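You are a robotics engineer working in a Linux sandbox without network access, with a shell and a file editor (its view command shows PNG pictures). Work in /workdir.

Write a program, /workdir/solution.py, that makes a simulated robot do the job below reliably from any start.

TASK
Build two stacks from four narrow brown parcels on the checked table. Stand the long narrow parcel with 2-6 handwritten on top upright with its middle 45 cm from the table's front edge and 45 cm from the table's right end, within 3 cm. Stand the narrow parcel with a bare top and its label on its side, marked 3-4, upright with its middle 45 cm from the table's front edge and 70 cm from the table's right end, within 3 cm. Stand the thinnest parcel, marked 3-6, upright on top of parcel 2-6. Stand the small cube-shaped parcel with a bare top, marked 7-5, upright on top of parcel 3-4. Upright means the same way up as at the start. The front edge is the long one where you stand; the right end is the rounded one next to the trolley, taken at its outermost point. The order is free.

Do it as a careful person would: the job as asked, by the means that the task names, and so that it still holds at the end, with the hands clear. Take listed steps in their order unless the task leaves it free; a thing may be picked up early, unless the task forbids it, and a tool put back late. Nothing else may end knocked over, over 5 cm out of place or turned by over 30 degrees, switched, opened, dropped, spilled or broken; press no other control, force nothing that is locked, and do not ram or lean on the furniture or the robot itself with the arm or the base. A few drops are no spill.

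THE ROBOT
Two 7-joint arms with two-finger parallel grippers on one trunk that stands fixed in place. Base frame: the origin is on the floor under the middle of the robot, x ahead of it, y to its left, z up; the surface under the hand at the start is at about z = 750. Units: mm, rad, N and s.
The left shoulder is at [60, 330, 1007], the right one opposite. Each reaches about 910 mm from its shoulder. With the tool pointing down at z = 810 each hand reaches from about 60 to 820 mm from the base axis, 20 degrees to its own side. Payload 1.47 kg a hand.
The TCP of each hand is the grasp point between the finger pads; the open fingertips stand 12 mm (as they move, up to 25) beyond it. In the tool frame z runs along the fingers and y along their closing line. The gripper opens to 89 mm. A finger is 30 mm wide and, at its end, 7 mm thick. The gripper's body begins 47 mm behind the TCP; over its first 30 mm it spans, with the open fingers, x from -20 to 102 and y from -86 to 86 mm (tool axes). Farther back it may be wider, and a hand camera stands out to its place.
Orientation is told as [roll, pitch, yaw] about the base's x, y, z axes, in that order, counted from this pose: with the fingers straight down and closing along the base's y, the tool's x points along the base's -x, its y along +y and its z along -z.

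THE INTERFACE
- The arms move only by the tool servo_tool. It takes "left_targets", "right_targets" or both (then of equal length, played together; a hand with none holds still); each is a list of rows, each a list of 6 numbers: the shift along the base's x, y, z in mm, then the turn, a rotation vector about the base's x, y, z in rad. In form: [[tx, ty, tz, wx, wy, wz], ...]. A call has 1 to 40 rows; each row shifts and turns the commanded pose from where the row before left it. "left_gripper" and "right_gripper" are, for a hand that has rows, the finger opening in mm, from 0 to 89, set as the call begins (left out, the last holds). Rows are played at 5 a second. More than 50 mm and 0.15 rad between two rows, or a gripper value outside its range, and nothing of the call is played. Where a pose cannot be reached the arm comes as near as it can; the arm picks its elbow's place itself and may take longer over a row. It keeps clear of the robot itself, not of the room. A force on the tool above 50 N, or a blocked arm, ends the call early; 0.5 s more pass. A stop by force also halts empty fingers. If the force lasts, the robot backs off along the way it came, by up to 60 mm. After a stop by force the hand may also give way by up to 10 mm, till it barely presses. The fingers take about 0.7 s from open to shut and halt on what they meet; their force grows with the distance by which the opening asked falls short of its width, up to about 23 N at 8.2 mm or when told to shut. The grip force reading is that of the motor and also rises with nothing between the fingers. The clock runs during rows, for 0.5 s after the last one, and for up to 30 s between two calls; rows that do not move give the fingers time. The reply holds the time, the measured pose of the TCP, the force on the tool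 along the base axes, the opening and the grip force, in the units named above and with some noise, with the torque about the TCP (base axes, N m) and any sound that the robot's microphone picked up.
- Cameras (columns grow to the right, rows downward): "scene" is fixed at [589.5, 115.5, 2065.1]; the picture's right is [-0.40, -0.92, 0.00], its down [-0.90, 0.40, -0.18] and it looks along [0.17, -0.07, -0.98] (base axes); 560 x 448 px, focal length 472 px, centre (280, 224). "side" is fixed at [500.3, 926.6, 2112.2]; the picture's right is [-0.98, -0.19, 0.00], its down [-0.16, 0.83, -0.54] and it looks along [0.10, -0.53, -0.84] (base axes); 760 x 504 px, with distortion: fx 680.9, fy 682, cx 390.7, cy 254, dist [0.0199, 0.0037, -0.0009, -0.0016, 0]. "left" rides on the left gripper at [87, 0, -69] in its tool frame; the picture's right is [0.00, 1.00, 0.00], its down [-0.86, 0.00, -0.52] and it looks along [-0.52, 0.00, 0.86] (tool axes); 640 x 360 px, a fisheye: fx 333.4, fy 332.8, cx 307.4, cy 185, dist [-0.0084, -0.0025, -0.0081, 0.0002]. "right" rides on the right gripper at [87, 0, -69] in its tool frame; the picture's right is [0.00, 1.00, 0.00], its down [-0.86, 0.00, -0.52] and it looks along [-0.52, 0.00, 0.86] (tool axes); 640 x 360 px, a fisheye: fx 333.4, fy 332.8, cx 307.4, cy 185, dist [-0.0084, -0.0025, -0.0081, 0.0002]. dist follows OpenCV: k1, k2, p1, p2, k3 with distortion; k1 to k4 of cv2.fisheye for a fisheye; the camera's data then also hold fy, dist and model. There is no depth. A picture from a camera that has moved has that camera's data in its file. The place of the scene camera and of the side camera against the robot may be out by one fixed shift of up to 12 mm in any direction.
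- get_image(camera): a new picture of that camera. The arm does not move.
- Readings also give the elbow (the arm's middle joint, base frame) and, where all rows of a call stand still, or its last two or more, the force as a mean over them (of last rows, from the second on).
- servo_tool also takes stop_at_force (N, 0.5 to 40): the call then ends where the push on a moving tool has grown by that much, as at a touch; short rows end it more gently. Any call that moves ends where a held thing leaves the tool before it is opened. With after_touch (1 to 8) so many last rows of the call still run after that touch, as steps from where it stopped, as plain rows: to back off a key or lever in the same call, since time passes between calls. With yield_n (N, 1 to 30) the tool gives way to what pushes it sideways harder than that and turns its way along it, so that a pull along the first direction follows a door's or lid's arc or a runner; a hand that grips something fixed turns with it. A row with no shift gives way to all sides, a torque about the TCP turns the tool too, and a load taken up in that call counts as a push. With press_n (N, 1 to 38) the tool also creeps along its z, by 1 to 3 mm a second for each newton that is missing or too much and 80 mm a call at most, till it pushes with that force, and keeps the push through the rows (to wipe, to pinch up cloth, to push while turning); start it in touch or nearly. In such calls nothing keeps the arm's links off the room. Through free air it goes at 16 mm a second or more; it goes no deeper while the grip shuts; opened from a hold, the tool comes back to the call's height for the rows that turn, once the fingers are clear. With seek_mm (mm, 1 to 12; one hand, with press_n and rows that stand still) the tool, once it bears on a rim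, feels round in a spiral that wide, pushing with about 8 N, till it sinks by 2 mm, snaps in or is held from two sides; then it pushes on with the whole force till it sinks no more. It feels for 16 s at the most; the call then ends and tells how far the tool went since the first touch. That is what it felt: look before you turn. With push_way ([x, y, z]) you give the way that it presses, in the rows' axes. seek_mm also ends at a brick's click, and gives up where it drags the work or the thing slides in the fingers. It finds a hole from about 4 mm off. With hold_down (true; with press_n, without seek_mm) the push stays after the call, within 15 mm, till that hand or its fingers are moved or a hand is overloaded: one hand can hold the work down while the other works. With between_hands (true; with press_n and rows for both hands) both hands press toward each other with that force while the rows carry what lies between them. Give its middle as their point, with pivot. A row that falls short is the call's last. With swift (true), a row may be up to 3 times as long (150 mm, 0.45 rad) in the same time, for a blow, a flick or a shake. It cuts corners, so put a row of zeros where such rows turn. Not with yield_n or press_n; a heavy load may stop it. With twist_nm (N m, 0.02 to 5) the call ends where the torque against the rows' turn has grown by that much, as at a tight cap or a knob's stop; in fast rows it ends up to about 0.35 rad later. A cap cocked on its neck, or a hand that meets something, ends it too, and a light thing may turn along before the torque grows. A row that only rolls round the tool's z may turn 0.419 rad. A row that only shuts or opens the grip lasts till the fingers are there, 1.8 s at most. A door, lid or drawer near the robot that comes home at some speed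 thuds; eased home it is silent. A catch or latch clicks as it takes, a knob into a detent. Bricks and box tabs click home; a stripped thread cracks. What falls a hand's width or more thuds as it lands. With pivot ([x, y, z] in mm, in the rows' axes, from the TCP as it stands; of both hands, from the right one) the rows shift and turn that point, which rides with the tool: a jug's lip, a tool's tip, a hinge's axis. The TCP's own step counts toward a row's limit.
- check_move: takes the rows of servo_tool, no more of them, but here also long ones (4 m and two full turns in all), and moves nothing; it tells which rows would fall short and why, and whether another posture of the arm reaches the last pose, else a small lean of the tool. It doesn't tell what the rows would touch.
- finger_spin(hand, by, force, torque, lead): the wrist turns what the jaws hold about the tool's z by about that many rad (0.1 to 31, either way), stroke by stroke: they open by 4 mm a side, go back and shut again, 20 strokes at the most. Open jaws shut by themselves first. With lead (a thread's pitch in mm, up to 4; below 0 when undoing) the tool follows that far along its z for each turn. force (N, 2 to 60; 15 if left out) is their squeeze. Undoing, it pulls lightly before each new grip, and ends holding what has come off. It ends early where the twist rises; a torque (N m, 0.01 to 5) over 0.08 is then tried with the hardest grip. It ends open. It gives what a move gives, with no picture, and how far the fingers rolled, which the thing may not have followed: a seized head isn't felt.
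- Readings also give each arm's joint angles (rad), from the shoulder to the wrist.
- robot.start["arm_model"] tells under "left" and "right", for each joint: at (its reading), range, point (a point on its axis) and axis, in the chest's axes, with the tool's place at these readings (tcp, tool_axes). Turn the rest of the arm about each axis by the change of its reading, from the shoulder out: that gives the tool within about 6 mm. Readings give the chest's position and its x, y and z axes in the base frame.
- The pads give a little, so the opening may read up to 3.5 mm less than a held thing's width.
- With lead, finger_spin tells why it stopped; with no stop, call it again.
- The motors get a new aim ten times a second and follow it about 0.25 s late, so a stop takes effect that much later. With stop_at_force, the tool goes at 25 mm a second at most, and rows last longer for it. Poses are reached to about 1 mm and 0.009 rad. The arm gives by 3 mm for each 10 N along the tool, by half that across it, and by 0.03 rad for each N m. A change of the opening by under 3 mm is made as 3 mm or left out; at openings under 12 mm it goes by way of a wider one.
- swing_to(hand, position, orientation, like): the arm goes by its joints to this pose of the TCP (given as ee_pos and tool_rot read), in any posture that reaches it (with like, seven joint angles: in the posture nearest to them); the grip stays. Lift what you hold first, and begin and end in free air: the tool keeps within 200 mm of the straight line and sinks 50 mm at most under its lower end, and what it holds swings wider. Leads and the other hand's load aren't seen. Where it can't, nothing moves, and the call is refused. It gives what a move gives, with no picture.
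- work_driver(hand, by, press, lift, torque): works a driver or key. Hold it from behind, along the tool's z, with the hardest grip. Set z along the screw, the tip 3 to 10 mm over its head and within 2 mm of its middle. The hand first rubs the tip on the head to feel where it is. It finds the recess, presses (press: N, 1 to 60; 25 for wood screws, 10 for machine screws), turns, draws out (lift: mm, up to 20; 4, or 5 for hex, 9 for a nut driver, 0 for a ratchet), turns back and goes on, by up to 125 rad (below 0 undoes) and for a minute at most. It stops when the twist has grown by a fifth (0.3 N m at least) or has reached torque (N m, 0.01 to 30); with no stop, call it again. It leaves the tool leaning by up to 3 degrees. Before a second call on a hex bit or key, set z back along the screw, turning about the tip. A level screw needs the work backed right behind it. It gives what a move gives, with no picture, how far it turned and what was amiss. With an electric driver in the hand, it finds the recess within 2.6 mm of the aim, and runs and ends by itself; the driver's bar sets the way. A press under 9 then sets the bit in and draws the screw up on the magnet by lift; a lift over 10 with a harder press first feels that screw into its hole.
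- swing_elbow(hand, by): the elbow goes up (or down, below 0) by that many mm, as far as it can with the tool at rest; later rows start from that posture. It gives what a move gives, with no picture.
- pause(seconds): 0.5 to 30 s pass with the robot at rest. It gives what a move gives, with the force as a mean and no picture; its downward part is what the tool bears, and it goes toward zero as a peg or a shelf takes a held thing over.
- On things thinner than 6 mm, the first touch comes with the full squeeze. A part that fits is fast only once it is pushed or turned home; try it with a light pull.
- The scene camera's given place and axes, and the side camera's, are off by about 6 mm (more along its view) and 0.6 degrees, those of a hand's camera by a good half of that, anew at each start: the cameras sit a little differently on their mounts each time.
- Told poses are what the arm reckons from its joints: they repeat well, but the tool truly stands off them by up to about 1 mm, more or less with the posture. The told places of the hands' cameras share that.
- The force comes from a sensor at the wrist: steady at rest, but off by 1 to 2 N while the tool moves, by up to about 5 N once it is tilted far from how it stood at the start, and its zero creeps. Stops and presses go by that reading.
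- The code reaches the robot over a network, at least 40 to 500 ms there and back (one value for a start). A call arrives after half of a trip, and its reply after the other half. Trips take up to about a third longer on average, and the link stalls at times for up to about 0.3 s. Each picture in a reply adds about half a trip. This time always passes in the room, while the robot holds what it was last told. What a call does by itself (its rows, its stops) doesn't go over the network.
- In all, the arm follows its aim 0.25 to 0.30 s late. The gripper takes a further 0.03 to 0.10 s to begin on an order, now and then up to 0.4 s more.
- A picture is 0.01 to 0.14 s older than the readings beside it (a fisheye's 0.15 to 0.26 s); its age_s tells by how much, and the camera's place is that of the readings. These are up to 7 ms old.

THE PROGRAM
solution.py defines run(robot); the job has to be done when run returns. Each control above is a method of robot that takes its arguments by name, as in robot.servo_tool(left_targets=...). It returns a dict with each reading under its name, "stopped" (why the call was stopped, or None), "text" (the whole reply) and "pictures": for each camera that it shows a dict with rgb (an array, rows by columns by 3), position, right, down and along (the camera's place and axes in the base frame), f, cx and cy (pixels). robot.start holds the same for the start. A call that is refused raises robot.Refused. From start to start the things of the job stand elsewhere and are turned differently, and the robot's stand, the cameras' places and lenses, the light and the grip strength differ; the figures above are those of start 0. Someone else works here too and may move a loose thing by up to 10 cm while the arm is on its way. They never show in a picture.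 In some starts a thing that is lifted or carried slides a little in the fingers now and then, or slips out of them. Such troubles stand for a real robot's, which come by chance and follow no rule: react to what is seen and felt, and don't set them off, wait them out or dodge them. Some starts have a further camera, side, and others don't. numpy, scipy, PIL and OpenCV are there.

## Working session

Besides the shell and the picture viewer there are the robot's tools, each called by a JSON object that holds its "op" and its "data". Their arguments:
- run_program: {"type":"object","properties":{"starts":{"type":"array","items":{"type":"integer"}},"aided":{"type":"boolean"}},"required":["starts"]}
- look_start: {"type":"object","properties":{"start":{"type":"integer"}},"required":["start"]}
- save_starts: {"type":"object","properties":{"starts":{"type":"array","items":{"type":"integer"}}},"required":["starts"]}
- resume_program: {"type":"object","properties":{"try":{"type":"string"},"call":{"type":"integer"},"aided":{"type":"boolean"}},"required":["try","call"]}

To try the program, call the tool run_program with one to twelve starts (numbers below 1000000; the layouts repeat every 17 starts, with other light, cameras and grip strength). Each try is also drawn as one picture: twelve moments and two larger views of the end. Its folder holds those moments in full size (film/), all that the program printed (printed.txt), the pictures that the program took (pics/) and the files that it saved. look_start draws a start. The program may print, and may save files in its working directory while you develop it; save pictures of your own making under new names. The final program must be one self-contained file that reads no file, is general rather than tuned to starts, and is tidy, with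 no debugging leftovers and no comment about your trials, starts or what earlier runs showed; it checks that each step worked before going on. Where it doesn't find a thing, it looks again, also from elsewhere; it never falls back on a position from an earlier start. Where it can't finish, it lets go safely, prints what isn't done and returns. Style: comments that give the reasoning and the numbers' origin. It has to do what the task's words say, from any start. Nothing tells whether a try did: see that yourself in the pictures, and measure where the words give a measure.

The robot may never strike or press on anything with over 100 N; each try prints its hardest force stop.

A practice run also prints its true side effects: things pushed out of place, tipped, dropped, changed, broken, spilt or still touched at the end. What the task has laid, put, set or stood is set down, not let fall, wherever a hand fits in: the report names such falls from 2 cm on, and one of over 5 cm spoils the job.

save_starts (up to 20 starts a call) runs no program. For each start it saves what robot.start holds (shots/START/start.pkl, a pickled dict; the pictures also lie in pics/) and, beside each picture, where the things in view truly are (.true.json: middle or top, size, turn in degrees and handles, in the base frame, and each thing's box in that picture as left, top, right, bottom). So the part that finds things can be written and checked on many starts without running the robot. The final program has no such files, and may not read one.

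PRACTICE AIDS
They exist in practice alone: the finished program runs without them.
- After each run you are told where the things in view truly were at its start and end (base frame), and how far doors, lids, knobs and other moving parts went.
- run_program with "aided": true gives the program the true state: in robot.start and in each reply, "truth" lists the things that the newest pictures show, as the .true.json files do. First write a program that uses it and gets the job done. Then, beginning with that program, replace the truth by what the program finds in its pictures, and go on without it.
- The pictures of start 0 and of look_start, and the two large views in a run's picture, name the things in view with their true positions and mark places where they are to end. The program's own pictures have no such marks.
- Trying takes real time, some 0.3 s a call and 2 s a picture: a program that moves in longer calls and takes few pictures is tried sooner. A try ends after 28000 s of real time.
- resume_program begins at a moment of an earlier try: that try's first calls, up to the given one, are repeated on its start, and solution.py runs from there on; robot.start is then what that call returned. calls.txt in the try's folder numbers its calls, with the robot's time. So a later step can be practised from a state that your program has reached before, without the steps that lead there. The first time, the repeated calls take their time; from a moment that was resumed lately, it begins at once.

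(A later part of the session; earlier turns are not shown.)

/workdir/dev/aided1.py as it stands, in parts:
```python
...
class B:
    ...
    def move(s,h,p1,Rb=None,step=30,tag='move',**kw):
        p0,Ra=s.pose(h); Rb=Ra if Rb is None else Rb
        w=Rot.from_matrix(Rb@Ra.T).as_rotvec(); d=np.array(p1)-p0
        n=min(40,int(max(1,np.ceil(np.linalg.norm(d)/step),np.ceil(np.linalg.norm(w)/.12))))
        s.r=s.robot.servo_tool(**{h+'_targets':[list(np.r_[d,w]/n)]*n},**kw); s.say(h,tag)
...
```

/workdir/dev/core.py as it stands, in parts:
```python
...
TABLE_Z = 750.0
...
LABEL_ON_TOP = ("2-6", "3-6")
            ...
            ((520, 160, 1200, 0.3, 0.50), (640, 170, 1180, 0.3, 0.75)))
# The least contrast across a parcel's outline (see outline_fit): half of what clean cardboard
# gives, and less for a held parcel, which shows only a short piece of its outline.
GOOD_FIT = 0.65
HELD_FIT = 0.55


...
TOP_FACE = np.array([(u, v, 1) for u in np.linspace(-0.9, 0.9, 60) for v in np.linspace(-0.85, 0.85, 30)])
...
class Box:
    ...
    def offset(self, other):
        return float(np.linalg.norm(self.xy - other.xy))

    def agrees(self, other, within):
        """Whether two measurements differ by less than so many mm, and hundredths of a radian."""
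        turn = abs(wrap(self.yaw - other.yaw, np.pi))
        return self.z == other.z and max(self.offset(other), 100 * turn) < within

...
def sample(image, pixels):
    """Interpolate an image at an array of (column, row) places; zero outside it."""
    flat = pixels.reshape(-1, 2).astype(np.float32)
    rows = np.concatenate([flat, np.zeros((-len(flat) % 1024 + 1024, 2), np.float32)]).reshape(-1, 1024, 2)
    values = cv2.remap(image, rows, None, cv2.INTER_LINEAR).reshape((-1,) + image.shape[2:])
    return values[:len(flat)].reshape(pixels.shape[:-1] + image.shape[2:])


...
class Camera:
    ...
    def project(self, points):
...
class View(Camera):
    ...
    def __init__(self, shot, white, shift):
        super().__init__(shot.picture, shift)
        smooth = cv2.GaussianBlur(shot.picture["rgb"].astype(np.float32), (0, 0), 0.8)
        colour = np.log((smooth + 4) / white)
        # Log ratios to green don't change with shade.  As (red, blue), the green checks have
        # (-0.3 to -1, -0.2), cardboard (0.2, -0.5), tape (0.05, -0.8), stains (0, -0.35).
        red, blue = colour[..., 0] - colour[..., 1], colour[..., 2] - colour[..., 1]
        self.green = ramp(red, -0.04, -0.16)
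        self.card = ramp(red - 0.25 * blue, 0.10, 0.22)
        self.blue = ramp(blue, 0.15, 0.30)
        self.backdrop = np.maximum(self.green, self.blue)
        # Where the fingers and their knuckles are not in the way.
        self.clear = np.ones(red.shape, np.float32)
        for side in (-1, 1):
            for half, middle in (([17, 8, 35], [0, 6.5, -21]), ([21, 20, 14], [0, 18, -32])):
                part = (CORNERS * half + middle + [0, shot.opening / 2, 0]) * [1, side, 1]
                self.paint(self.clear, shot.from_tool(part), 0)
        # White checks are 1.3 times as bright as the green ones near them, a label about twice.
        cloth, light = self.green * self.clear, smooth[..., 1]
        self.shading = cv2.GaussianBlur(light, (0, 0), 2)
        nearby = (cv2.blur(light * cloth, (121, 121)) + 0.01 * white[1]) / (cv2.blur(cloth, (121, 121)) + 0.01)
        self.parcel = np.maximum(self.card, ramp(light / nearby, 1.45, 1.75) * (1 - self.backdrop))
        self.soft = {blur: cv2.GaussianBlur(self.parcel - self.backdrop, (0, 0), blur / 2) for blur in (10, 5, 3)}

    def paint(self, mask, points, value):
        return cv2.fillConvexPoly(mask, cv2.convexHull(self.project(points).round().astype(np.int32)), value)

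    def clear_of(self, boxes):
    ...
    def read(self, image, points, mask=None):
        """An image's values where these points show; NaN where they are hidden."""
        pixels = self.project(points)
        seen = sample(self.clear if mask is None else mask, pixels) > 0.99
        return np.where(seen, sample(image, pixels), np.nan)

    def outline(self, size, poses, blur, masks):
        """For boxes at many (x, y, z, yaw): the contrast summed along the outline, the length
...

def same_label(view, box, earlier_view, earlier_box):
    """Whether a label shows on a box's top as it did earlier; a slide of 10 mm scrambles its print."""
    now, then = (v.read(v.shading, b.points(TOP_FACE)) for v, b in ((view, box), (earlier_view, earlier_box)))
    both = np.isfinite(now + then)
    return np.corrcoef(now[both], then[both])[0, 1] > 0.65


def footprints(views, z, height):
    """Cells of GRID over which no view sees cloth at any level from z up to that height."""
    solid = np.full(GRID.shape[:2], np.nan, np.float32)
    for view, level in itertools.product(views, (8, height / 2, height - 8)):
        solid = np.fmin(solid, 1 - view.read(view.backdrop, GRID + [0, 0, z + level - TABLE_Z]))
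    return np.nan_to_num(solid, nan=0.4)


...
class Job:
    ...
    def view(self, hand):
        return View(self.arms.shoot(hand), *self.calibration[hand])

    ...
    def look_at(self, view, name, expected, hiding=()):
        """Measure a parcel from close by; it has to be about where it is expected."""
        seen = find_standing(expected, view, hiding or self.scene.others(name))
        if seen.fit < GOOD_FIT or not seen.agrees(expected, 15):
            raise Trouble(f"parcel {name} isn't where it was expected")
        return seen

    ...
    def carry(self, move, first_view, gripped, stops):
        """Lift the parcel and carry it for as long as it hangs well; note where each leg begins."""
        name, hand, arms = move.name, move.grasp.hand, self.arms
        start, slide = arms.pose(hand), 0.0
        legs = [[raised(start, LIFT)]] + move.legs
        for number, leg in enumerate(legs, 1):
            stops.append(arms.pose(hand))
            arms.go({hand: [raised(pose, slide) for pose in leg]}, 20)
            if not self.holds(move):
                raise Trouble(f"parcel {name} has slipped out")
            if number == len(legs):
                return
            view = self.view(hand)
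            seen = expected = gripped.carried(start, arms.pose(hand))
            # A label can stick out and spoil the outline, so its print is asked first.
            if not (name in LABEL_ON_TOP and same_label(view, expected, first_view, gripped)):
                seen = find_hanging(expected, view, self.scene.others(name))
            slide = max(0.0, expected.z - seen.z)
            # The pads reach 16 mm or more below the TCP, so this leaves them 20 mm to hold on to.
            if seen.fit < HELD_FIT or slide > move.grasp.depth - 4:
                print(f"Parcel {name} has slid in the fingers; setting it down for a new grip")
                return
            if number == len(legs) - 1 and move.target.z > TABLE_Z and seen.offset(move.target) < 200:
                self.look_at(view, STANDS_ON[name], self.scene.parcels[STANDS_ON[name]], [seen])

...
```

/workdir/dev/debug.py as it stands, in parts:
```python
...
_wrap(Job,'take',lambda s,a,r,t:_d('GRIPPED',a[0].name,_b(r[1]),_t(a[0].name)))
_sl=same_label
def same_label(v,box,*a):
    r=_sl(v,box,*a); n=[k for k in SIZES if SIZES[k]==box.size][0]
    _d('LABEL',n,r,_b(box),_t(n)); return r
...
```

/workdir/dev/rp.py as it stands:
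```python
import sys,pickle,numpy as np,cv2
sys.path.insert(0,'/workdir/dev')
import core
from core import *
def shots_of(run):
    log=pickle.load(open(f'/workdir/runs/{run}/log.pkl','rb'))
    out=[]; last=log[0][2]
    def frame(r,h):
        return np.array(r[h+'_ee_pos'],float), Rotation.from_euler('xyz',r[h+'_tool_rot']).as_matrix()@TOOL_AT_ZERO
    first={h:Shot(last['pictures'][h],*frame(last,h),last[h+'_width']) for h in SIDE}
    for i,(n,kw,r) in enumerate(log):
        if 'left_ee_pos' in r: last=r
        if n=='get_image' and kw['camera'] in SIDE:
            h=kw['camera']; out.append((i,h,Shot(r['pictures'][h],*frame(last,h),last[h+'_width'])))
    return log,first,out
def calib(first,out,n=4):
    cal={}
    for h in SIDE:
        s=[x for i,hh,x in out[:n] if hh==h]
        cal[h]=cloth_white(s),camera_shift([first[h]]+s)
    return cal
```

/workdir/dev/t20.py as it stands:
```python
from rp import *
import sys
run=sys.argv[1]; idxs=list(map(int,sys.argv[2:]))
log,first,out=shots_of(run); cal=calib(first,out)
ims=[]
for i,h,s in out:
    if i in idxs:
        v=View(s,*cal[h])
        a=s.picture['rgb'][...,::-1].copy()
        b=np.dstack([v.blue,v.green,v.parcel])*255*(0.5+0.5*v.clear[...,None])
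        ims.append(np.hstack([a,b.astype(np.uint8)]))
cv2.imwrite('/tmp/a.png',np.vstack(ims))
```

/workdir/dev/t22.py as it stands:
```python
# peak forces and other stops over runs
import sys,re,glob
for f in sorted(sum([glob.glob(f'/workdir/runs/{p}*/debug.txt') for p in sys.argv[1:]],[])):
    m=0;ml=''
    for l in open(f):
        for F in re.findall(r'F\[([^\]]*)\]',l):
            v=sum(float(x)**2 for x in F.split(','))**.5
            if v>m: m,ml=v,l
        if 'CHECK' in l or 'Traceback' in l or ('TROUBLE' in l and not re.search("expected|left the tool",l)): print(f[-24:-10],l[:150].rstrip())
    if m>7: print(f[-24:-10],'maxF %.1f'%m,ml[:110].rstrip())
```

```bash
cd /workdir/dev && python - <<'EOF'
s=open('core.py').read()
def rep(a,b):
    global s
    assert s.count(a)==1,(s.count(a),a)
    s=s.replace(a,b)
rep('''        self.shading = cv2.GaussianBlur(light, (0, 0), 2)
''','')
rep('''        self.soft = {blur: cv2.GaussianBlur(self.parcel - self.backdrop, (0, 0), blur / 2) for blur in (10, 5, 3)}
''','''        self.soft = {blur: cv2.GaussianBlur(self.parcel - self.backdrop, (0, 0), blur / 2) for blur in (10, 5, 3)}
        # Tape and print, without the grain and the shadows.
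        grey = np.log(smooth.mean(2) + 4)
        self.pattern = cv2.GaussianBlur(grey, (0, 0), 3) - cv2.GaussianBlur(grey, (0, 0), 15)
''')
a=s.index('def same_label'); b=s.index('def footprints')
s=s[:a]+'''def hangs_as_before(view, first_view, box):
    """Whether a held parcel's top looks as it did in the first view, where it stood at `box`.

    At rest in the fingers its pattern correlates by 0.6 or more; a slide of 20 mm leaves under 0.3.
    """
    points = box.points(TOP_FACE)
    then, now = first_view.read(first_view.pattern, points), sample(view.pattern, first_view.project(points))
    shown = np.isfinite(then)
    return np.corrcoef(then[shown], now[shown])[0, 1] > 0.55


'''+s[b:]
rep('''            # A label can stick out and spoil the outline, so its print is asked first.
            if not (name in LABEL_ON_TOP and same_label(view, expected, first_view, gripped)):
''','''            if not hangs_as_before(view, first_view, gripped):
''')
open('core.py','w').write(s)
d=open('debug.py').read()
d=d.replace("_sl=same_label\ndef same_label(v,box,*a):\n    r=_sl(v,box,*a)","_sl=hangs_as_before\ndef hangs_as_before(v,v0,box):\n    r=_sl(v,v0,box)")
open('debug.py','w').write(d)
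EOF
grep -n "_sl" -A1 debug.py; cd ..; cat dev/core.py dev/debug.py > solution.py; python -c "
import solution"
```

```text
48:_sl=hangs_as_before
49-def hangs_as_before(v,v0,box):
50:    r=_sl(v,v0,box); n=[k for k in SIZES if SIZES[k]==box.size][0]
51-    _d('LABEL',n,r,_b(box),_t(n)); return r
```

{"op": "run_program", "data": {"starts": [232,233,234,235,236,237,238,239,240,241,242,243], "aided": true}}

```text
start 232: the program ran to its end; ended at 120 s after 79 calls; force stops 0; side effects: none; picture: runs/013_start232/film.png
truly, at the start (base frame, mm): parcel middle [609.0, -25.0, 810.0], turned -90.0 degrees; sorting table top [960.0, 10.0, 750.0], turned -90.0 degrees; parcel middle [607.0, 130.0, 810.0], turned -90.0 degrees; parcel middle [589.0, -280.0, 810.0], turned 57.0 degrees; parcel middle [601.0, 374.0, 795.0], turned -60.0 degrees
truly, at the end (base frame, mm): parcel middle [810.0, -146.0, 810.0], turned -91.0 degrees; sorting table top [960.0, 10.0, 750.0], turned -90.0 degrees; parcel middle [810.0, 106.0, 810.0], turned -90.0 degrees; parcel middle [810.0, -147.0, 930.0], turned 0.0 degrees; parcel middle [812.0, 104.0, 915.0], turned -90.0 degrees
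truly, parts that move: scanner trigger slides from 0 (shut) to 5 (open) mm: -0 at the start, -0 to -0 on the way, -0 at the end
Both stacks stand in place.

start 233: the program ran to its end; ended at 138 s after 77 calls; force stops 0; side effects: none; picture: runs/013_start233/film.png
truly, at the start (base frame, mm): parcel middle [559.0, -140.0, 810.0], turned -90.0 degrees; sorting table top [910.0, 60.0, 750.0], turned -90.0 degrees; parcel middle [527.0, 123.0, 810.0], turned -90.0 degrees; parcel middle [548.0, -281.0, 810.0], turned -101.0 degrees; parcel middle [569.0, 344.0, 795.0], turned 46.0 degrees
truly, at the end (base frame, mm): parcel middle [758.0, -97.0, 810.0], turned -91.0 degrees; sorting table top [910.0, 60.0, 750.0], turned -90.0 degrees; parcel middle [760.0, 156.0, 810.0], turned -90.0 degrees; parcel middle [758.0, -95.0, 930.0], turned 180.0 degrees; parcel middle [763.0, 157.0, 915.0], turned 90.0 degrees
truly, parts that move: scanner trigger slides from 0 (shut) to 5 (open) mm: -0 at the start, -0 to -0 on the way, -0 at the end
Both stacks stand in place.

start 234: the program ran to its end; ended at 143 s after 79 calls; force stops 0; side effects: none; picture: runs/013_start234/film.png
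truly, at the start (base frame, mm): parcel middle [503.0, -104.0, 810.0], turned -90.0 degrees; sorting table top [910.0, 110.0, 750.0], turned -90.0 degrees; parcel middle [485.0, 181.0, 810.0], turned -90.0 degrees; parcel middle [536.0, -254.0, 810.0], turned -95.0 degrees; parcel middle [541.0, 391.0, 795.0], turned -32.0 degrees
truly, at the end (base frame, mm): parcel middle [760.0, -49.0, 810.0], turned -90.0 degrees; sorting table top [910.0, 110.0, 750.0], turned -90.0 degrees; parcel middle [762.0, 201.0, 810.0], turned -90.0 degrees; parcel middle [758.0, -50.0, 930.0], turned -180.0 degrees; parcel middle [763.0, 202.0, 915.0], turned -91.0 degrees
truly, parts that move: scanner trigger slides from 0 (shut) to 5 (open) mm: -0 at the start, -0 to -0 on the way, -0 at the end
Both stacks stand in place.

start 235: the program ran to its end; ended at 152 s after 92 calls; force stops 0; side effects: none; picture: runs/013_start235/film.png
truly, at the start (base frame, mm): parcel middle [564.0, -79.0, 810.0], turned -90.0 degrees; sorting table top [960.0, 60.0, 750.0], turned -90.0 degrees; parcel middle [542.0, 194.0, 810.0], turned -90.0 degrees; parcel middle [593.0, -309.0, 810.0], turned -22.0 degrees; parcel middle [544.0, 379.0, 795.0], turned -142.0 degrees
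truly, at the end (base frame, mm): parcel middle [810.0, -93.0, 810.0], turned -90.0 degrees; sorting table top [960.0, 60.0, 750.0], turned -90.0 degrees; parcel middle [812.0, 158.0, 810.0], turned -90.0 degrees; parcel middle [810.0, -93.0, 930.0], turned 1.0 degrees; parcel middle [813.0, 157.0, 915.0], turned -90.0 degrees
truly, parts that move: scanner trigger slides from 0 (shut) to 5 (open) mm: -0 at the start, -0 to -0 on the way, -0 at the end
Looking again: parcel 2-6 isn't where it was expected
Both stacks stand in place.

start 236: the program ran to its end; ended at 160 s after 108 calls; force stops 0; side effects: none; picture: runs/013_start236/film.png
truly, at the start (base frame, mm): parcel middle [555.0, -52.0, 810.0], turned -90.0 degrees; sorting table top [910.0, 110.0, 750.0], turned -90.0 degrees; parcel middle [542.0, 200.0, 810.0], turned -90.0 degrees; parcel middle [539.0, -204.0, 810.0], turned 12.0 degrees; parcel middle [509.0, 404.0, 795.0], turned -2.0 degrees
truly, at the end (base frame, mm): parcel middle [762.0, -45.0, 810.0], turned -90.0 degrees; sorting table top [910.0, 110.0, 750.0], turned -90.0 degrees; parcel middle [761.0, 203.0, 810.0], turned -90.0 degrees; parcel middle [762.0, -45.0, 930.0], turned 1.0 degrees; parcel middle [763.0, 203.0, 915.0], turned -91.0 degrees
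truly, parts that move: scanner trigger slides from 0 (shut) to 5 (open) mm: -0 at the start, -0 to -0 on the way, -0 at the end
Looking again: parcel 3-4 isn't where it was expected
Parcel 3-4 has slid in the fingers; setting it down for a new grip
Both stacks stand in place.

start 237: the program ran to its end; ended at 147 s after 88 calls; force stops 0; side effects: none; picture: runs/013_start237/film.png
truly, at the start (base frame, mm): parcel middle [560.0, -65.0, 810.0], turned -90.0 degrees; sorting table top [960.0, 10.0, 750.0], turned -90.0 degrees; parcel middle [597.0, 140.0, 810.0], turned -90.0 degrees; parcel middle [573.0, -245.0, 810.0], turned 56.0 degrees; parcel middle [608.0, 298.0, 795.0], turned -20.0 degrees
truly, at the end (base frame, mm): parcel middle [811.0, -142.0, 810.0], turned -90.0 degrees; sorting table top [960.0, 10.0, 750.0], turned -90.0 degrees; parcel middle [812.0, 106.0, 810.0], turned -90.0 degrees; parcel middle [812.0, -142.0, 930.0], turned 0.0 degrees; parcel middle [814.0, 105.0, 915.0], turned -91.0 degrees
truly, parts that move: scanner trigger slides from 0 (shut) to 5 (open) mm: -0 at the start, -0 to -0 on the way, -0 at the end
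Looking again: parcel 2-6 isn't where it was expected
Both stacks stand in place.

start 238: the program ran to its end; ended at 143 s after 88 calls; force stops 0; side effects: none; picture: runs/013_start238/film.png
truly, at the start (base frame, mm): parcel middle [584.0, -19.0, 810.0], turned -90.0 degrees; sorting table top [960.0, 60.0, 750.0], turned -90.0 degrees; parcel middle [565.0, 239.0, 810.0], turned -90.0 degrees; parcel middle [568.0, -224.0, 810.0], turned -43.0 degrees; parcel middle [599.0, 379.0, 795.0], turned -33.0 degrees
truly, at the end (base frame, mm): parcel middle [811.0, -93.0, 810.0], turned -91.0 degrees; sorting table top [960.0, 60.0, 750.0], turned -90.0 degrees; parcel middle [810.0, 158.0, 810.0], turned -90.0 degrees; parcel middle [812.0, -92.0, 930.0], turned 0.0 degrees; parcel middle [812.0, 157.0, 915.0], turned -89.0 degrees
truly, parts that move: scanner trigger slides from 0 (shut) to 5 (open) mm: -0 at the start, -0 to -0 on the way, -0 at the end
Looking again: parcel 2-6 isn't where it was expected
Both stacks stand in place.

start 239: the program ran to its end; ended at 141 s after 77 calls; force stops 0; side effects: none; picture: runs/013_start239/film.png
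truly, at the start (base frame, mm): parcel middle [496.0, -4.0, 810.0], turned -90.0 degrees; sorting table top [910.0, 60.0, 750.0], turned -90.0 degrees; parcel middle [544.0, 192.0, 810.0], turned -90.0 degrees; parcel middle [530.0, -287.0, 810.0], turned 180.0 degrees; parcel middle [485.0, 365.0, 795.0], turned -106.0 degrees
truly, at the end (base frame, mm): parcel middle [761.0, -96.0, 810.0], turned -90.0 degrees; sorting table top [910.0, 60.0, 750.0], turned -90.0 degrees; parcel middle [760.0, 154.0, 810.0], turned -90.0 degrees; parcel middle [761.0, -96.0, 930.0], turned -180.0 degrees; parcel middle [761.0, 153.0, 915.0], turned -90.0 degrees
truly, parts that move: scanner trigger slides from 0 (shut) to 5 (open) mm: -0 at the start, -0 to -0 on the way, -0 at the end
Both stacks stand in place.

start 240: the program ran to its end; ended at 136 s after 79 calls; force stops 0; side effects: none; picture: runs/013_start240/film.png
truly, at the start (base frame, mm): parcel middle [527.0, -69.0, 810.0], turned -90.0 degrees; sorting table top [910.0, 60.0, 750.0], turned -90.0 degrees; parcel middle [506.0, 214.0, 810.0], turned -90.0 degrees; parcel middle [512.0, -201.0, 810.0], turned 171.0 degrees; parcel middle [496.0, 370.0, 795.0], turned 131.0 degrees
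truly, at the end (base frame, mm): parcel middle [757.0, -95.0, 810.0], turned -89.0 degrees; sorting table top [910.0, 60.0, 750.0], turned -90.0 degrees; parcel middle [754.0, 153.0, 810.0], turned -90.0 degrees; parcel middle [758.0, -96.0, 930.0], turned -179.0 degrees; parcel middle [755.0, 152.0, 915.0], turned 90.0 degrees
truly, parts that move: scanner trigger slides from 0 (shut) to 5 (open) mm: -0 at the start, -0 to -0 on the way, -0 at the end
Both stacks stand in place.

start 241: the program ran to its end; ended at 178 s after 97 calls; force stops 0; side effects: none; picture: runs/013_start241/film.png
truly, at the start (base frame, mm): parcel middle [612.0, -127.0, 810.0], turned -90.0 degrees; sorting table top [960.0, 10.0, 750.0], turned -90.0 degrees; parcel middle [539.0, 135.0, 810.0], turned -90.0 degrees; parcel middle [584.0, -287.0, 810.0], turned -24.0 degrees; parcel middle [597.0, 269.0, 795.0], turned 174.0 degrees
truly, at the end (base frame, mm): parcel middle [810.0, -147.0, 810.0], turned -90.0 degrees; sorting table top [960.0, 10.0, 750.0], turned -90.0 degrees; parcel middle [811.0, 104.0, 810.0], turned -90.0 degrees; parcel middle [811.0, -147.0, 930.0], turned 0.0 degrees; parcel middle [810.0, 104.0, 915.0], turned -90.0 degrees
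truly, parts that move: scanner trigger slides from 0 (shut) to 5 (open) mm: -0 at the start, -0 to -0 on the way, -0 at the end
Looking again: parcel 3-4 isn't where it was expected
Both stacks stand in place.

start 242: the program ran to its end; ended at 175 s after 106 calls; force stops 0; side effects: none; picture: runs/013_start242/film.png
truly, at the start (base frame, mm): parcel middle [612.0, -37.0, 810.0], turned -90.0 degrees; sorting table top [1010.0, 60.0, 750.0], turned -90.0 degrees; parcel middle [641.0, 132.0, 810.0], turned -90.0 degrees; parcel middle [622.0, -184.0, 810.0], turned 36.0 degrees; parcel middle [590.0, 406.0, 795.0], turned 69.0 degrees
truly, at the end (base frame, mm): parcel middle [861.0, -93.0, 810.0], turned -90.0 degrees; sorting table top [1010.0, 60.0, 750.0], turned -90.0 degrees; parcel middle [862.0, 157.0, 810.0], turned -90.0 degrees; parcel middle [863.0, -94.0, 930.0], turned 0.0 degrees; parcel middle [861.0, 155.0, 915.0], turned 90.0 degrees
truly, parts that move: scanner trigger slides from 0 (shut) to 5 (open) mm: -0 at the start, -0 to -0 on the way, -0 at the end
Looking again: parcel 3-4 isn't where it was expected
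Parcel 7-5 has slid in the fingers; setting it down for a new grip
Both stacks stand in place.

start 243: the program ran to its end; ended at 124 s after 79 calls; force stops 0; side effects: none; picture: runs/013_start243/film.png
truly, at the start (base frame, mm): parcel middle [540.0, 32.0, 810.0], turned -90.0 degrees; sorting table top [960.0, 110.0, 750.0], turned -90.0 degrees; parcel middle [598.0, 229.0, 810.0], turned -90.0 degrees; parcel middle [599.0, -143.0, 810.0], turned -140.0 degrees; parcel middle [566.0, 436.0, 795.0], turned -37.0 degrees
truly, at the end (base frame, mm): parcel middle [810.0, -49.0, 810.0], turned -90.0 degrees; sorting table top [960.0, 110.0, 750.0], turned -90.0 degrees; parcel middle [812.0, 202.0, 810.0], turned -90.0 degrees; parcel middle [810.0, -49.0, 930.0], turned 179.0 degrees; parcel middle [812.0, 202.0, 915.0], turned -91.0 degrees
truly, parts that move: scanner trigger slides from 0 (shut) to 5 (open) mm: -0 at the start, -0 to -0 on the way, -0 at the end
Both stacks stand in place.
```

```bash
cd /workdir && python dev/t22.py 013; grep -h -E "INHAND" runs/013*/debug.txt | cut -c1-120; grep -h LABEL runs/013*/debug.txt | awk '{print $2,$3}' | sort | uniq -c; cat > dev/t24.py <<'EOF'
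# distribution of close-look fits and errors
import sys,re,glob,numpy as np
R={}
for f in sorted(sum([glob.glob(f'/workdir/runs/{p}*/debug.txt') for p in sys.argv[1:]],[])):
    for l in open(f):
        m=re.match(r'(LOOK|GRIPPED|   ) (\S+) \(([-\d.]+),([-\d.]+),([-\d.]+),([-\d.]+) f([-\d.]+) h\d+\) true \[([-\d.]+), ([-\d.]+)\]',l)
        if m:
            x,y,z,yaw,fit,tx,ty=map(float,m.groups()[2:]); R.setdefault((m[1],m[2]),[]).append((fit,np.hypot(x-tx,y-ty),f[-22:-10]))
        elif l.startswith('    ') and 'None' in l: print(f,l)
for k,v in sorted(R.items()):
    a=np.array([x[:2] for x in v]); print(k,len(v),'fit',np.percentile(a[:,0],[0,2,10,50]).round(2),min(v)[2],'err',np.percentile(a[:,1],[50,98,100]).round(1),max(v,key=lambda x:x[1])[2])
EOF
python dev/t24.py 010 011 012 013
```

```text
s/013_start239 maxF 8.5   #60 108.1 l n3 [486.0, 365.6, 810.2] F[-3.1, -0.5, 7.9] w80.0
s/013_start240 maxF 7.1   #62 106.0 l n3 [496.0, 369.7, 811.0] F[-2.0, -0.7, 6.8] w79.6
INHAND 2-6 slide 25.8 (556.9,-51.2,749.4,-0.3 f1.05 h120) true [556.0, -51.0] z750.0 yaw-90.0 tilt0
INHAND 3-4 slide 28.4 (677.0,204.6,745.5,0.4 f1.49 h120) true [676.0, 203.0] z750.0 yaw-90.0 tilt0
INHAND 3-4 slide 8.9 (676.4,206.1,770.0,1.0 f1.06 h120) true [677.0, 203.0] z768.0 yaw-90.0 tilt0
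INHAND 3-6 slide 5.1 (812.3,-291.8,770.4,1.7 f1.67 h120) true [813.0, -291.0] z770.0 yaw0.0 tilt1
INHAND 3-6 slide 3.5 (812.3,-291.8,897.1,1.7 f1.40 h120) true [813.0, -291.0] z896.0 yaw0.0 tilt1
INHAND 7-5 slide 8.5 (863.2,331.8,776.6,-0.1 f0.86 h90) true [864.0, 325.0] z771.0 yaw89.0 tilt2
INHAND 7-5 slide 31.0 (865.3,331.8,882.6,-0.1 f0.97 h90) true [864.0, 325.0] z900.0 yaw89.0 tilt2
      1 2-6 False
     11 2-6 True
      2 3-4 False
     13 3-4 True
      2 3-6 False
     34 3-6 True
      2 7-5 False
     33 7-5 True
('   ', '2-6') 121 fit [1.05 1.13 1.21 1.46] 011_start214 err [1.3 4.4 4.9] 010_start202
('   ', '3-4') 121 fit [1.03 1.1  1.17 1.28] 013_start240 err [1.3 3.8 5.1] 011_start217
('   ', '3-6') 121 fit [1.02 1.04 1.16 1.26] 011_start216 err [1.3 4.7 6. ] 010_start205
('   ', '7-5') 121 fit [0.88 0.91 1.07 1.32] 013_start242 err [1.7 4.4 5.4] 011_start208
('GRIPPED', '2-6') 52 fit [0.86 0.93 1.04 1.23] 010_start203 err [1.  2.1 2.9] 012_start229
('GRIPPED', '3-4') 51 fit [0.69 0.74 0.82 1.  ] 011_start209 err [1.9 5.  5.3] 011_start217
('GRIPPED', '3-6') 55 fit [0.9  0.92 1.07 1.33] 010_start205 err [1.2 2.8 3.5] 010_start205
('GRIPPED', '7-5') 54 fit [0.7  0.73 0.86 1.09] 011_start213 err [1.5 4.8 5.9] 013_start242
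('LOOK', '2-6') 147 fit [1.17 1.2  1.27 1.48] 011_start213 err [1.  4.  4.7] 011_start214
('LOOK', '3-4') 137 fit [0.66 0.82 1.   1.27] 012_start231 err [1.3 3.9 5.8] 010_start205
('LOOK', '3-6') 114 fit [1.13 1.16 1.23 1.4 ] 011_start216 err [ 1.   4.4 10.1] 011_start216
('LOOK', '7-5') 134 fit [1.07 1.13 1.19 1.33] 011_start208 err [1.  3.  5.4] 011_start208
```

```bash
cd /workdir && for f in runs/01[0-3]*/debug.txt; do grep -B4 -E "LOOK 3-4 .* f0\.[0-9]" $f | grep -E "^  #|LOOK 3-4" | cut -c1-75 | tail -n 2 | tr '\n' ' ' | sed "s|^|$(echo $f | cut -c6-17) |"; echo; done | grep LOOK
```

```text
010_start204   #66 118.0 l n7 [812.0, 326.1, 956.1] F[0.3, 0.0, -0.7] w79.2  LOOK 3-4 (808.9,158.5,750.0,-1.4 f0.98 h120) true [808.0, 157.0] z750.0 yaw 
011_start208   #73 111.1 l n8 [864.8, 322.1, 979.8] F[-0.5, 0.5, -2.0] w78.5  LOOK 3-4 (862.7,155.9,750.0,1.1 f0.76 h120) true [863.0, 153.0] z750.0 yaw- 
011_start211   #79 124.3 l n8 [813.3, 323.4, 976.9] F[-0.1, 0.0, -0.8] w79.2  LOOK 3-4 (811.0,156.5,750.0,-0.8 f0.94 h120) true [811.0, 153.0] z750.0 yaw 
011_start212   #108 180.6 l n8 [811.0, 281.2, 962.2] F[0.3, 0.0, -1.2] w79.2  LOOK 3-4 (811.8,110.5,750.0,-0.4 f0.98 h120) true [810.0, 110.0] z750.0 yaw 
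011_start214   #75 132.8 l n7 [859.6, 317.0, 966.7] F[-0.1, -0.1, -1.0] w77.1  LOOK 3-4 (860.6,149.5,750.0,-1.1 f0.97 h120) true [860.0, 148.0] z750.0 yaw 
011_start217   #154 226.5 l n8 [676.7, 355.9, 963.5] F[-0.4, -0.2, -1.5] w78.0  LOOK 3-4 (759.9,206.0,750.0,-3.1 f0.79 h120) true [761.0, 205.0] z750.0 yaw 
012_start221   #107 167.6 l n7 [808.9, 325.4, 955.2] F[1.0, -0.1, -0.1] w79.2  LOOK 3-4 (809.3,159.4,750.0,-2.4 f0.99 h120) true [810.0, 157.0] z750.0 yaw 
012_start228   #64 107.7 l n8 [812.9, 320.8, 955.8] F[0.2, 0.4, -1.0] w79.2  LOOK 3-4 (811.4,154.4,750.0,-1.7 f0.89 h120) true [811.0, 153.0] z750.0 yaw 
012_start231   #153 219.0 l n7 [868.5, 320.5, 966.3] F[0.3, 0.0, -0.5] w79.2  LOOK 3-4 (863.6,149.6,750.0,-5.4 f0.66 h120) true [863.0, 151.0] z750.0 yaw 
013_start238   #75 119.6 l n7 [808.6, 327.1, 955.4] F[0.0, -0.4, -0.6] w79.3  LOOK 3-4 (811.5,159.5,750.0,-2.1 f0.98 h120) true [810.0, 158.0] z750.0 yaw 
013_start242   #93 149.8 l n7 [863.3, 326.3, 963.6] F[0.3, 0.5, -1.2] w78.4  LOOK 3-4 (861.2,158.0,750.0,0.8 f0.99 h120) true [862.0, 157.0] z750.0 yaw- 
```

```bash
cd /workdir/dev && python t20.py 012_start231 154 && cp /tmp/a.png /tmp/b.png && python t20.py 011_start208 74 && python -c "
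import cv2,numpy as np
cv2.imwrite('/tmp/a.png',np.vstack([cv2.imread('/tmp/b.png'),cv2.imread('/tmp/a.png')]))"
```

```text
(no output)
```

View /tmp/a.png

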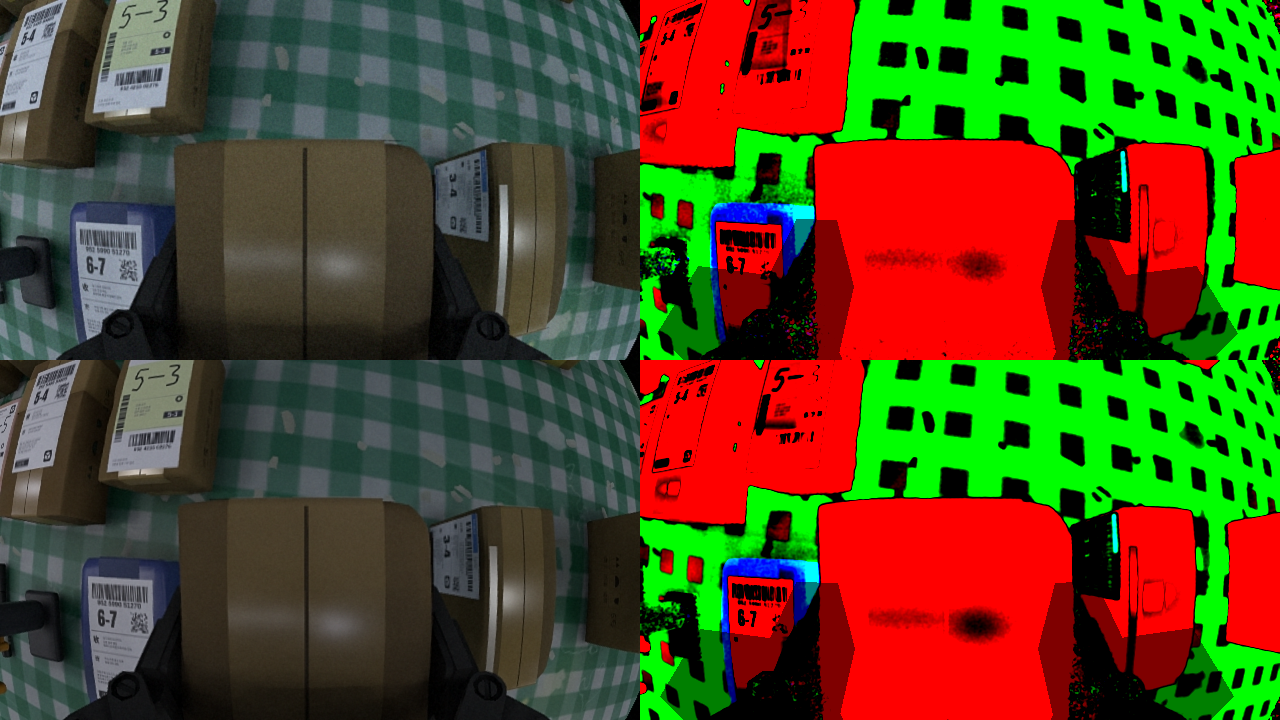

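```bash
cd /workdir/dev && python - <<'EOF'
s=open('core.py').read()
def rep(a,b):
    global s
    assert s.count(a)==1,(s.count(a),a)
    s=s.replace(a,b)
rep('''# The least contrast across a parcel's outline (see outline_fit): half of what clean cardboard
# gives, and less for a held parcel, which shows only a short piece of its outline.
GOOD_FIT = 0.65
HELD_FIT = 0.55
''','''# The least contrast across a parcel's outline (see outline_fit): half of what clean cardboard
# gives, and a third where the fingers or their load hide all but a short piece of it.
GOOD_FIT = 0.65
PARTIAL_FIT = 0.45
''')
s=s.replace('HELD_FIT','PARTIAL_FIT')
rep('''        if seen.fit < GOOD_FIT or not seen.agrees(expected, 15):
''','''        if seen.fit < (PARTIAL_FIT if hiding else GOOD_FIT) or not seen.agrees(expected, 15):
''')
rep('''            # The pads reach 16 mm or more below the TCP, so this leaves them 20 mm to hold on to.
            if seen.fit < PARTIAL_FIT or slide > move.grasp.depth - 4:
''','''            # A small slide is made up for by carrying higher; after a deep one only the tips hold it.
            if seen.fit < PARTIAL_FIT or slide > move.grasp.depth * 2 / 3:
''')
rep('''            if number == len(legs) - 1 and move.target.z > TABLE_Z and seen.offset(move.target) < 200:
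''','''            # Before crossing over the base, see that it is still there; it shows from within 200 mm.
            if number == len(legs) - 1 and move.target.z > TABLE_Z and seen.offset(move.target) < 200:
''')
open('core.py','w').write(s)
EOF
sed -n '/^class Job/,$p' core.py
```

```text
class Job:
    def __init__(self, robot):
        self.arms = Arms(robot)
        self.first_shots = {hand: self.arms.shot(hand, robot.start) for hand in SIDE}
        self.calibration = {}
        self.scene = Scene(None, None, {})

    def view(self, hand):
        return View(self.arms.shoot(hand), *self.calibration[hand])

    def survey(self):
        """Find the table and all parcels, looking from further places while one is missing."""
        views, table, parcels = [], self.scene.table, {}
        for lookouts in LOOKOUTS:
            shots = {hand: [] for hand in SIDE}
            for pose in lookouts:
                self.arms.go({hand: self.route(hand, mirrored(hand, pose)) for hand in SIDE},
                             left_gripper=OPEN, right_gripper=OPEN)
                for hand in SIDE:
                    shots[hand].append(self.arms.shoot(hand))
            for hand in SIDE:
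                if hand not in self.calibration:
                    shift = camera_shift([self.first_shots[hand]] + shots[hand])
                    self.calibration[hand] = cloth_white(shots[hand]), shift
                views += [View(shot, *self.calibration[hand]) for shot in shots[hand]]
            table = table or find_table(views)
            if table:
                parcels = find_parcels(views, table, self.scene.parcels)
                if len(parcels) == len(SIZES):
                    break
        if not table:
            raise Trouble("the table's edges don't show")
        # A look from close by stands unless the survey differs by more than its own error, which
        # is up to 7 mm and 0.12 rad for a base that is half hidden under its load.
        for name, box in self.scene.parcels.items():
            if name in parcels and box.offset(parcels[name]) < 7 and box.agrees(parcels[name], 12):
                parcels[name] = box
        self.scene = Scene(table, cKDTree(find_clutter(views, table, parcels.values())), parcels)

    def look_at(self, view, name, expected, hiding=()):
        """Measure a parcel from close by; it has to be about where it is expected."""
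        seen = find_standing(expected, view, hiding or self.scene.others(name))
        if seen.fit < (PARTIAL_FIT if hiding else GOOD_FIT) or not seen.agrees(expected, 15):
            raise Trouble(f"parcel {name} isn't where it was expected")
        return seen

    def route(self, hand, pose):
        """The way of an empty hand: up, over everything on the table, and down."""
        return [above(hand, self.arms.pose(hand), TRANSIT_Z), above(hand, pose, TRANSIT_Z), pose]

    def can_do(self, move):
        """Ask the robot whether its arm can follow a move."""
        grasp, grip = move.grasp, move.grasp.pose(move.box)
        poses = self.route(grasp.hand, grasp.hover(move.box)) + [grip, raised(grip, LIFT)]
        return self.arms.can_go(grasp.hand, poses + sum(move.legs, []) + [grasp.pose(move.target)])

    def holds(self, move):
        """The opening tells; 6 mm cover the pads' give and a parcel's uneven sides."""
        return abs(self.arms.opening(move.grasp.hand) - move.box.size[1] - BULGE / 2) < 6

    def take(self, move):
        """Aim from just above the parcel until two looks agree, then feel down and grip."""
        name, grasp, box, hand, arms = move.name, move.grasp, move.box, move.grasp.hand, self.arms
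        arms.go({each: self.route(each, grasp.hover(box) if each == hand else mirrored(each, PARKED)) for each in SIDE})
        for _ in range(4):
            aimed, box = box, self.look_at(self.view(hand), name, box)
            if box.agrees(aimed, 3):
                break
            arms.go({hand: [grasp.hover(box)]}, 10)
        else:
            raise Trouble(f"parcel {name} doesn't keep still")
        # The fingertips reach up to 25 mm beyond the TCP.
        arms.go({hand: [raised(grasp.pose(box), grasp.depth + 32)]}, 10, **{hand + "_gripper": grasp.opening})
        if arms.feel(hand, grasp.pose(box)) and arms.pose(hand)[2] > grasp.pose(box)[2] + 5:
            raise Trouble(f"the fingers touched something on their way down to parcel {name}")
        arms.grip(hand, 0)
        # The carried parcel is compared with how it looks now, which cancels the camera's errors.
        view = self.view(hand)
        gripped = refine(box, [view], self.scene.others(name), free=(0, 1, 1, 1))
        if not self.holds(move) or gripped.fit < PARTIAL_FIT:
            arms.grip(hand, grasp.opening)
            raise Trouble(f"parcel {name} isn't squarely between the fingers")
        return view, gripped

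    def carry(self, move, first_view, gripped, stops):
        """Lift the parcel and carry it for as long as it hangs well; note where each leg begins."""
        name, hand, arms = move.name, move.grasp.hand, self.arms
        start, slide = arms.pose(hand), 0.0
        legs = [[raised(start, LIFT)]] + move.legs
        for number, leg in enumerate(legs, 1):
            stops.append(arms.pose(hand))
            arms.go({hand: [raised(pose, slide) for pose in leg]}, 20)
            if not self.holds(move):
                raise Trouble(f"parcel {name} has slipped out")
            if number == len(legs):
                return
            view = self.view(hand)
            seen = expected = gripped.carried(start, arms.pose(hand))
            if not hangs_as_before(view, first_view, gripped):
                seen = find_hanging(expected, view, self.scene.others(name))
            slide = max(0.0, expected.z - seen.z)
            # A small slide is made up for by carrying higher; after a deep one only the tips hold it.
            if seen.fit < PARTIAL_FIT or slide > move.grasp.depth * 2 / 3:
                print(f"Parcel {name} has slid in the fingers; setting it down for a new grip")
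                return
            # Before crossing over the base, see that it is still there; it shows from within 200 mm.
            if number == len(legs) - 1 and move.target.z > TABLE_Z and seen.offset(move.target) < 200:
                self.look_at(view, STANDS_ON[name], self.scene.parcels[STANDS_ON[name]], [seen])

    def set_down(self, move):
        """Lower the held parcel until what is under it bears it, and let go."""
        grasp, hand, arms = move.grasp, move.grasp.hand, self.arms
        box = grasp.held(move.box.size, arms.pose(hand))
        under = [other.top for other in self.scene.others(move.name) if other.offset(box) < other.size[1] / 2]
        box = replace(box, z=max([TABLE_Z] + under))
        rest = grasp.pose(box)
        # A parcel that hung 50 mm lower than it was gripped would have left the fingers.
        if arms.pose(hand)[2] > rest[2] + 60:
            arms.go({hand: [raised(rest, 50)]}, 15)
        if not arms.feel(hand, raised(rest, -15)):
            raise Trouble(f"nothing bears parcel {move.name}")
        arms.grip(hand, grasp.opening)
        return box

    def make(self, move):
        """Take a parcel, carry it, set it down and see where it stands."""
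        hand, arms, stops = move.grasp.hand, self.arms, []
        view, gripped = self.take(move)
        try:
            self.carry(move, view, gripped, stops)
            box = self.set_down(move)
        except Trouble:
            # Never open in the air: go back to where the last leg began, and down from there.
            if self.holds(move):
                with suppress(Trouble):
                    arms.go({hand: [raised(arms.pose(hand), 15), stops[-1]]}, 15)
                with suppress(Trouble):
                    self.set_down(move)
            arms.grip(hand, move.grasp.opening)
            raise
        arms.go({hand: [above(hand, arms.pose(hand), box.top + 90)]}, 20)
        if move.grasp.opening < OPEN:
            arms.grip(hand, OPEN)
        self.scene = self.scene.with_parcel(move.name, self.look_at(self.view(hand), move.name, box))

    def run(self):
        """Make one move after the other; look everything over first, after any trouble, and last."""
        in_doubt, moved = True, False
        # An undisturbed job takes six rounds; the others are for new grips and detours.
        for _ in range(30):
            try:
                if in_doubt:
                    self.survey()
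                    in_doubt = moved = False
                move = self.scene.next_move(self.can_do)
                if move:
                    moved = True
                    self.make(move)
                elif moved:
                    in_doubt = True
                else:
                    break
            except Trouble as trouble:
                print(f"Looking again: {trouble}")
                in_doubt = True
        try:
            self.arms.go({hand: self.route(hand, mirrored(hand, PARKED)) for hand in SIDE})
        except Trouble as trouble:
            print(f"The hands aren't parked: {trouble}")
        missing = [name for name in SIZES if in_doubt or not self.scene.is_done(name)]
        print("Not seen in place: parcel " + ", ".join(missing) if missing else "Both stacks stand in place.")


def run(robot):
    Job(robot).run()
```

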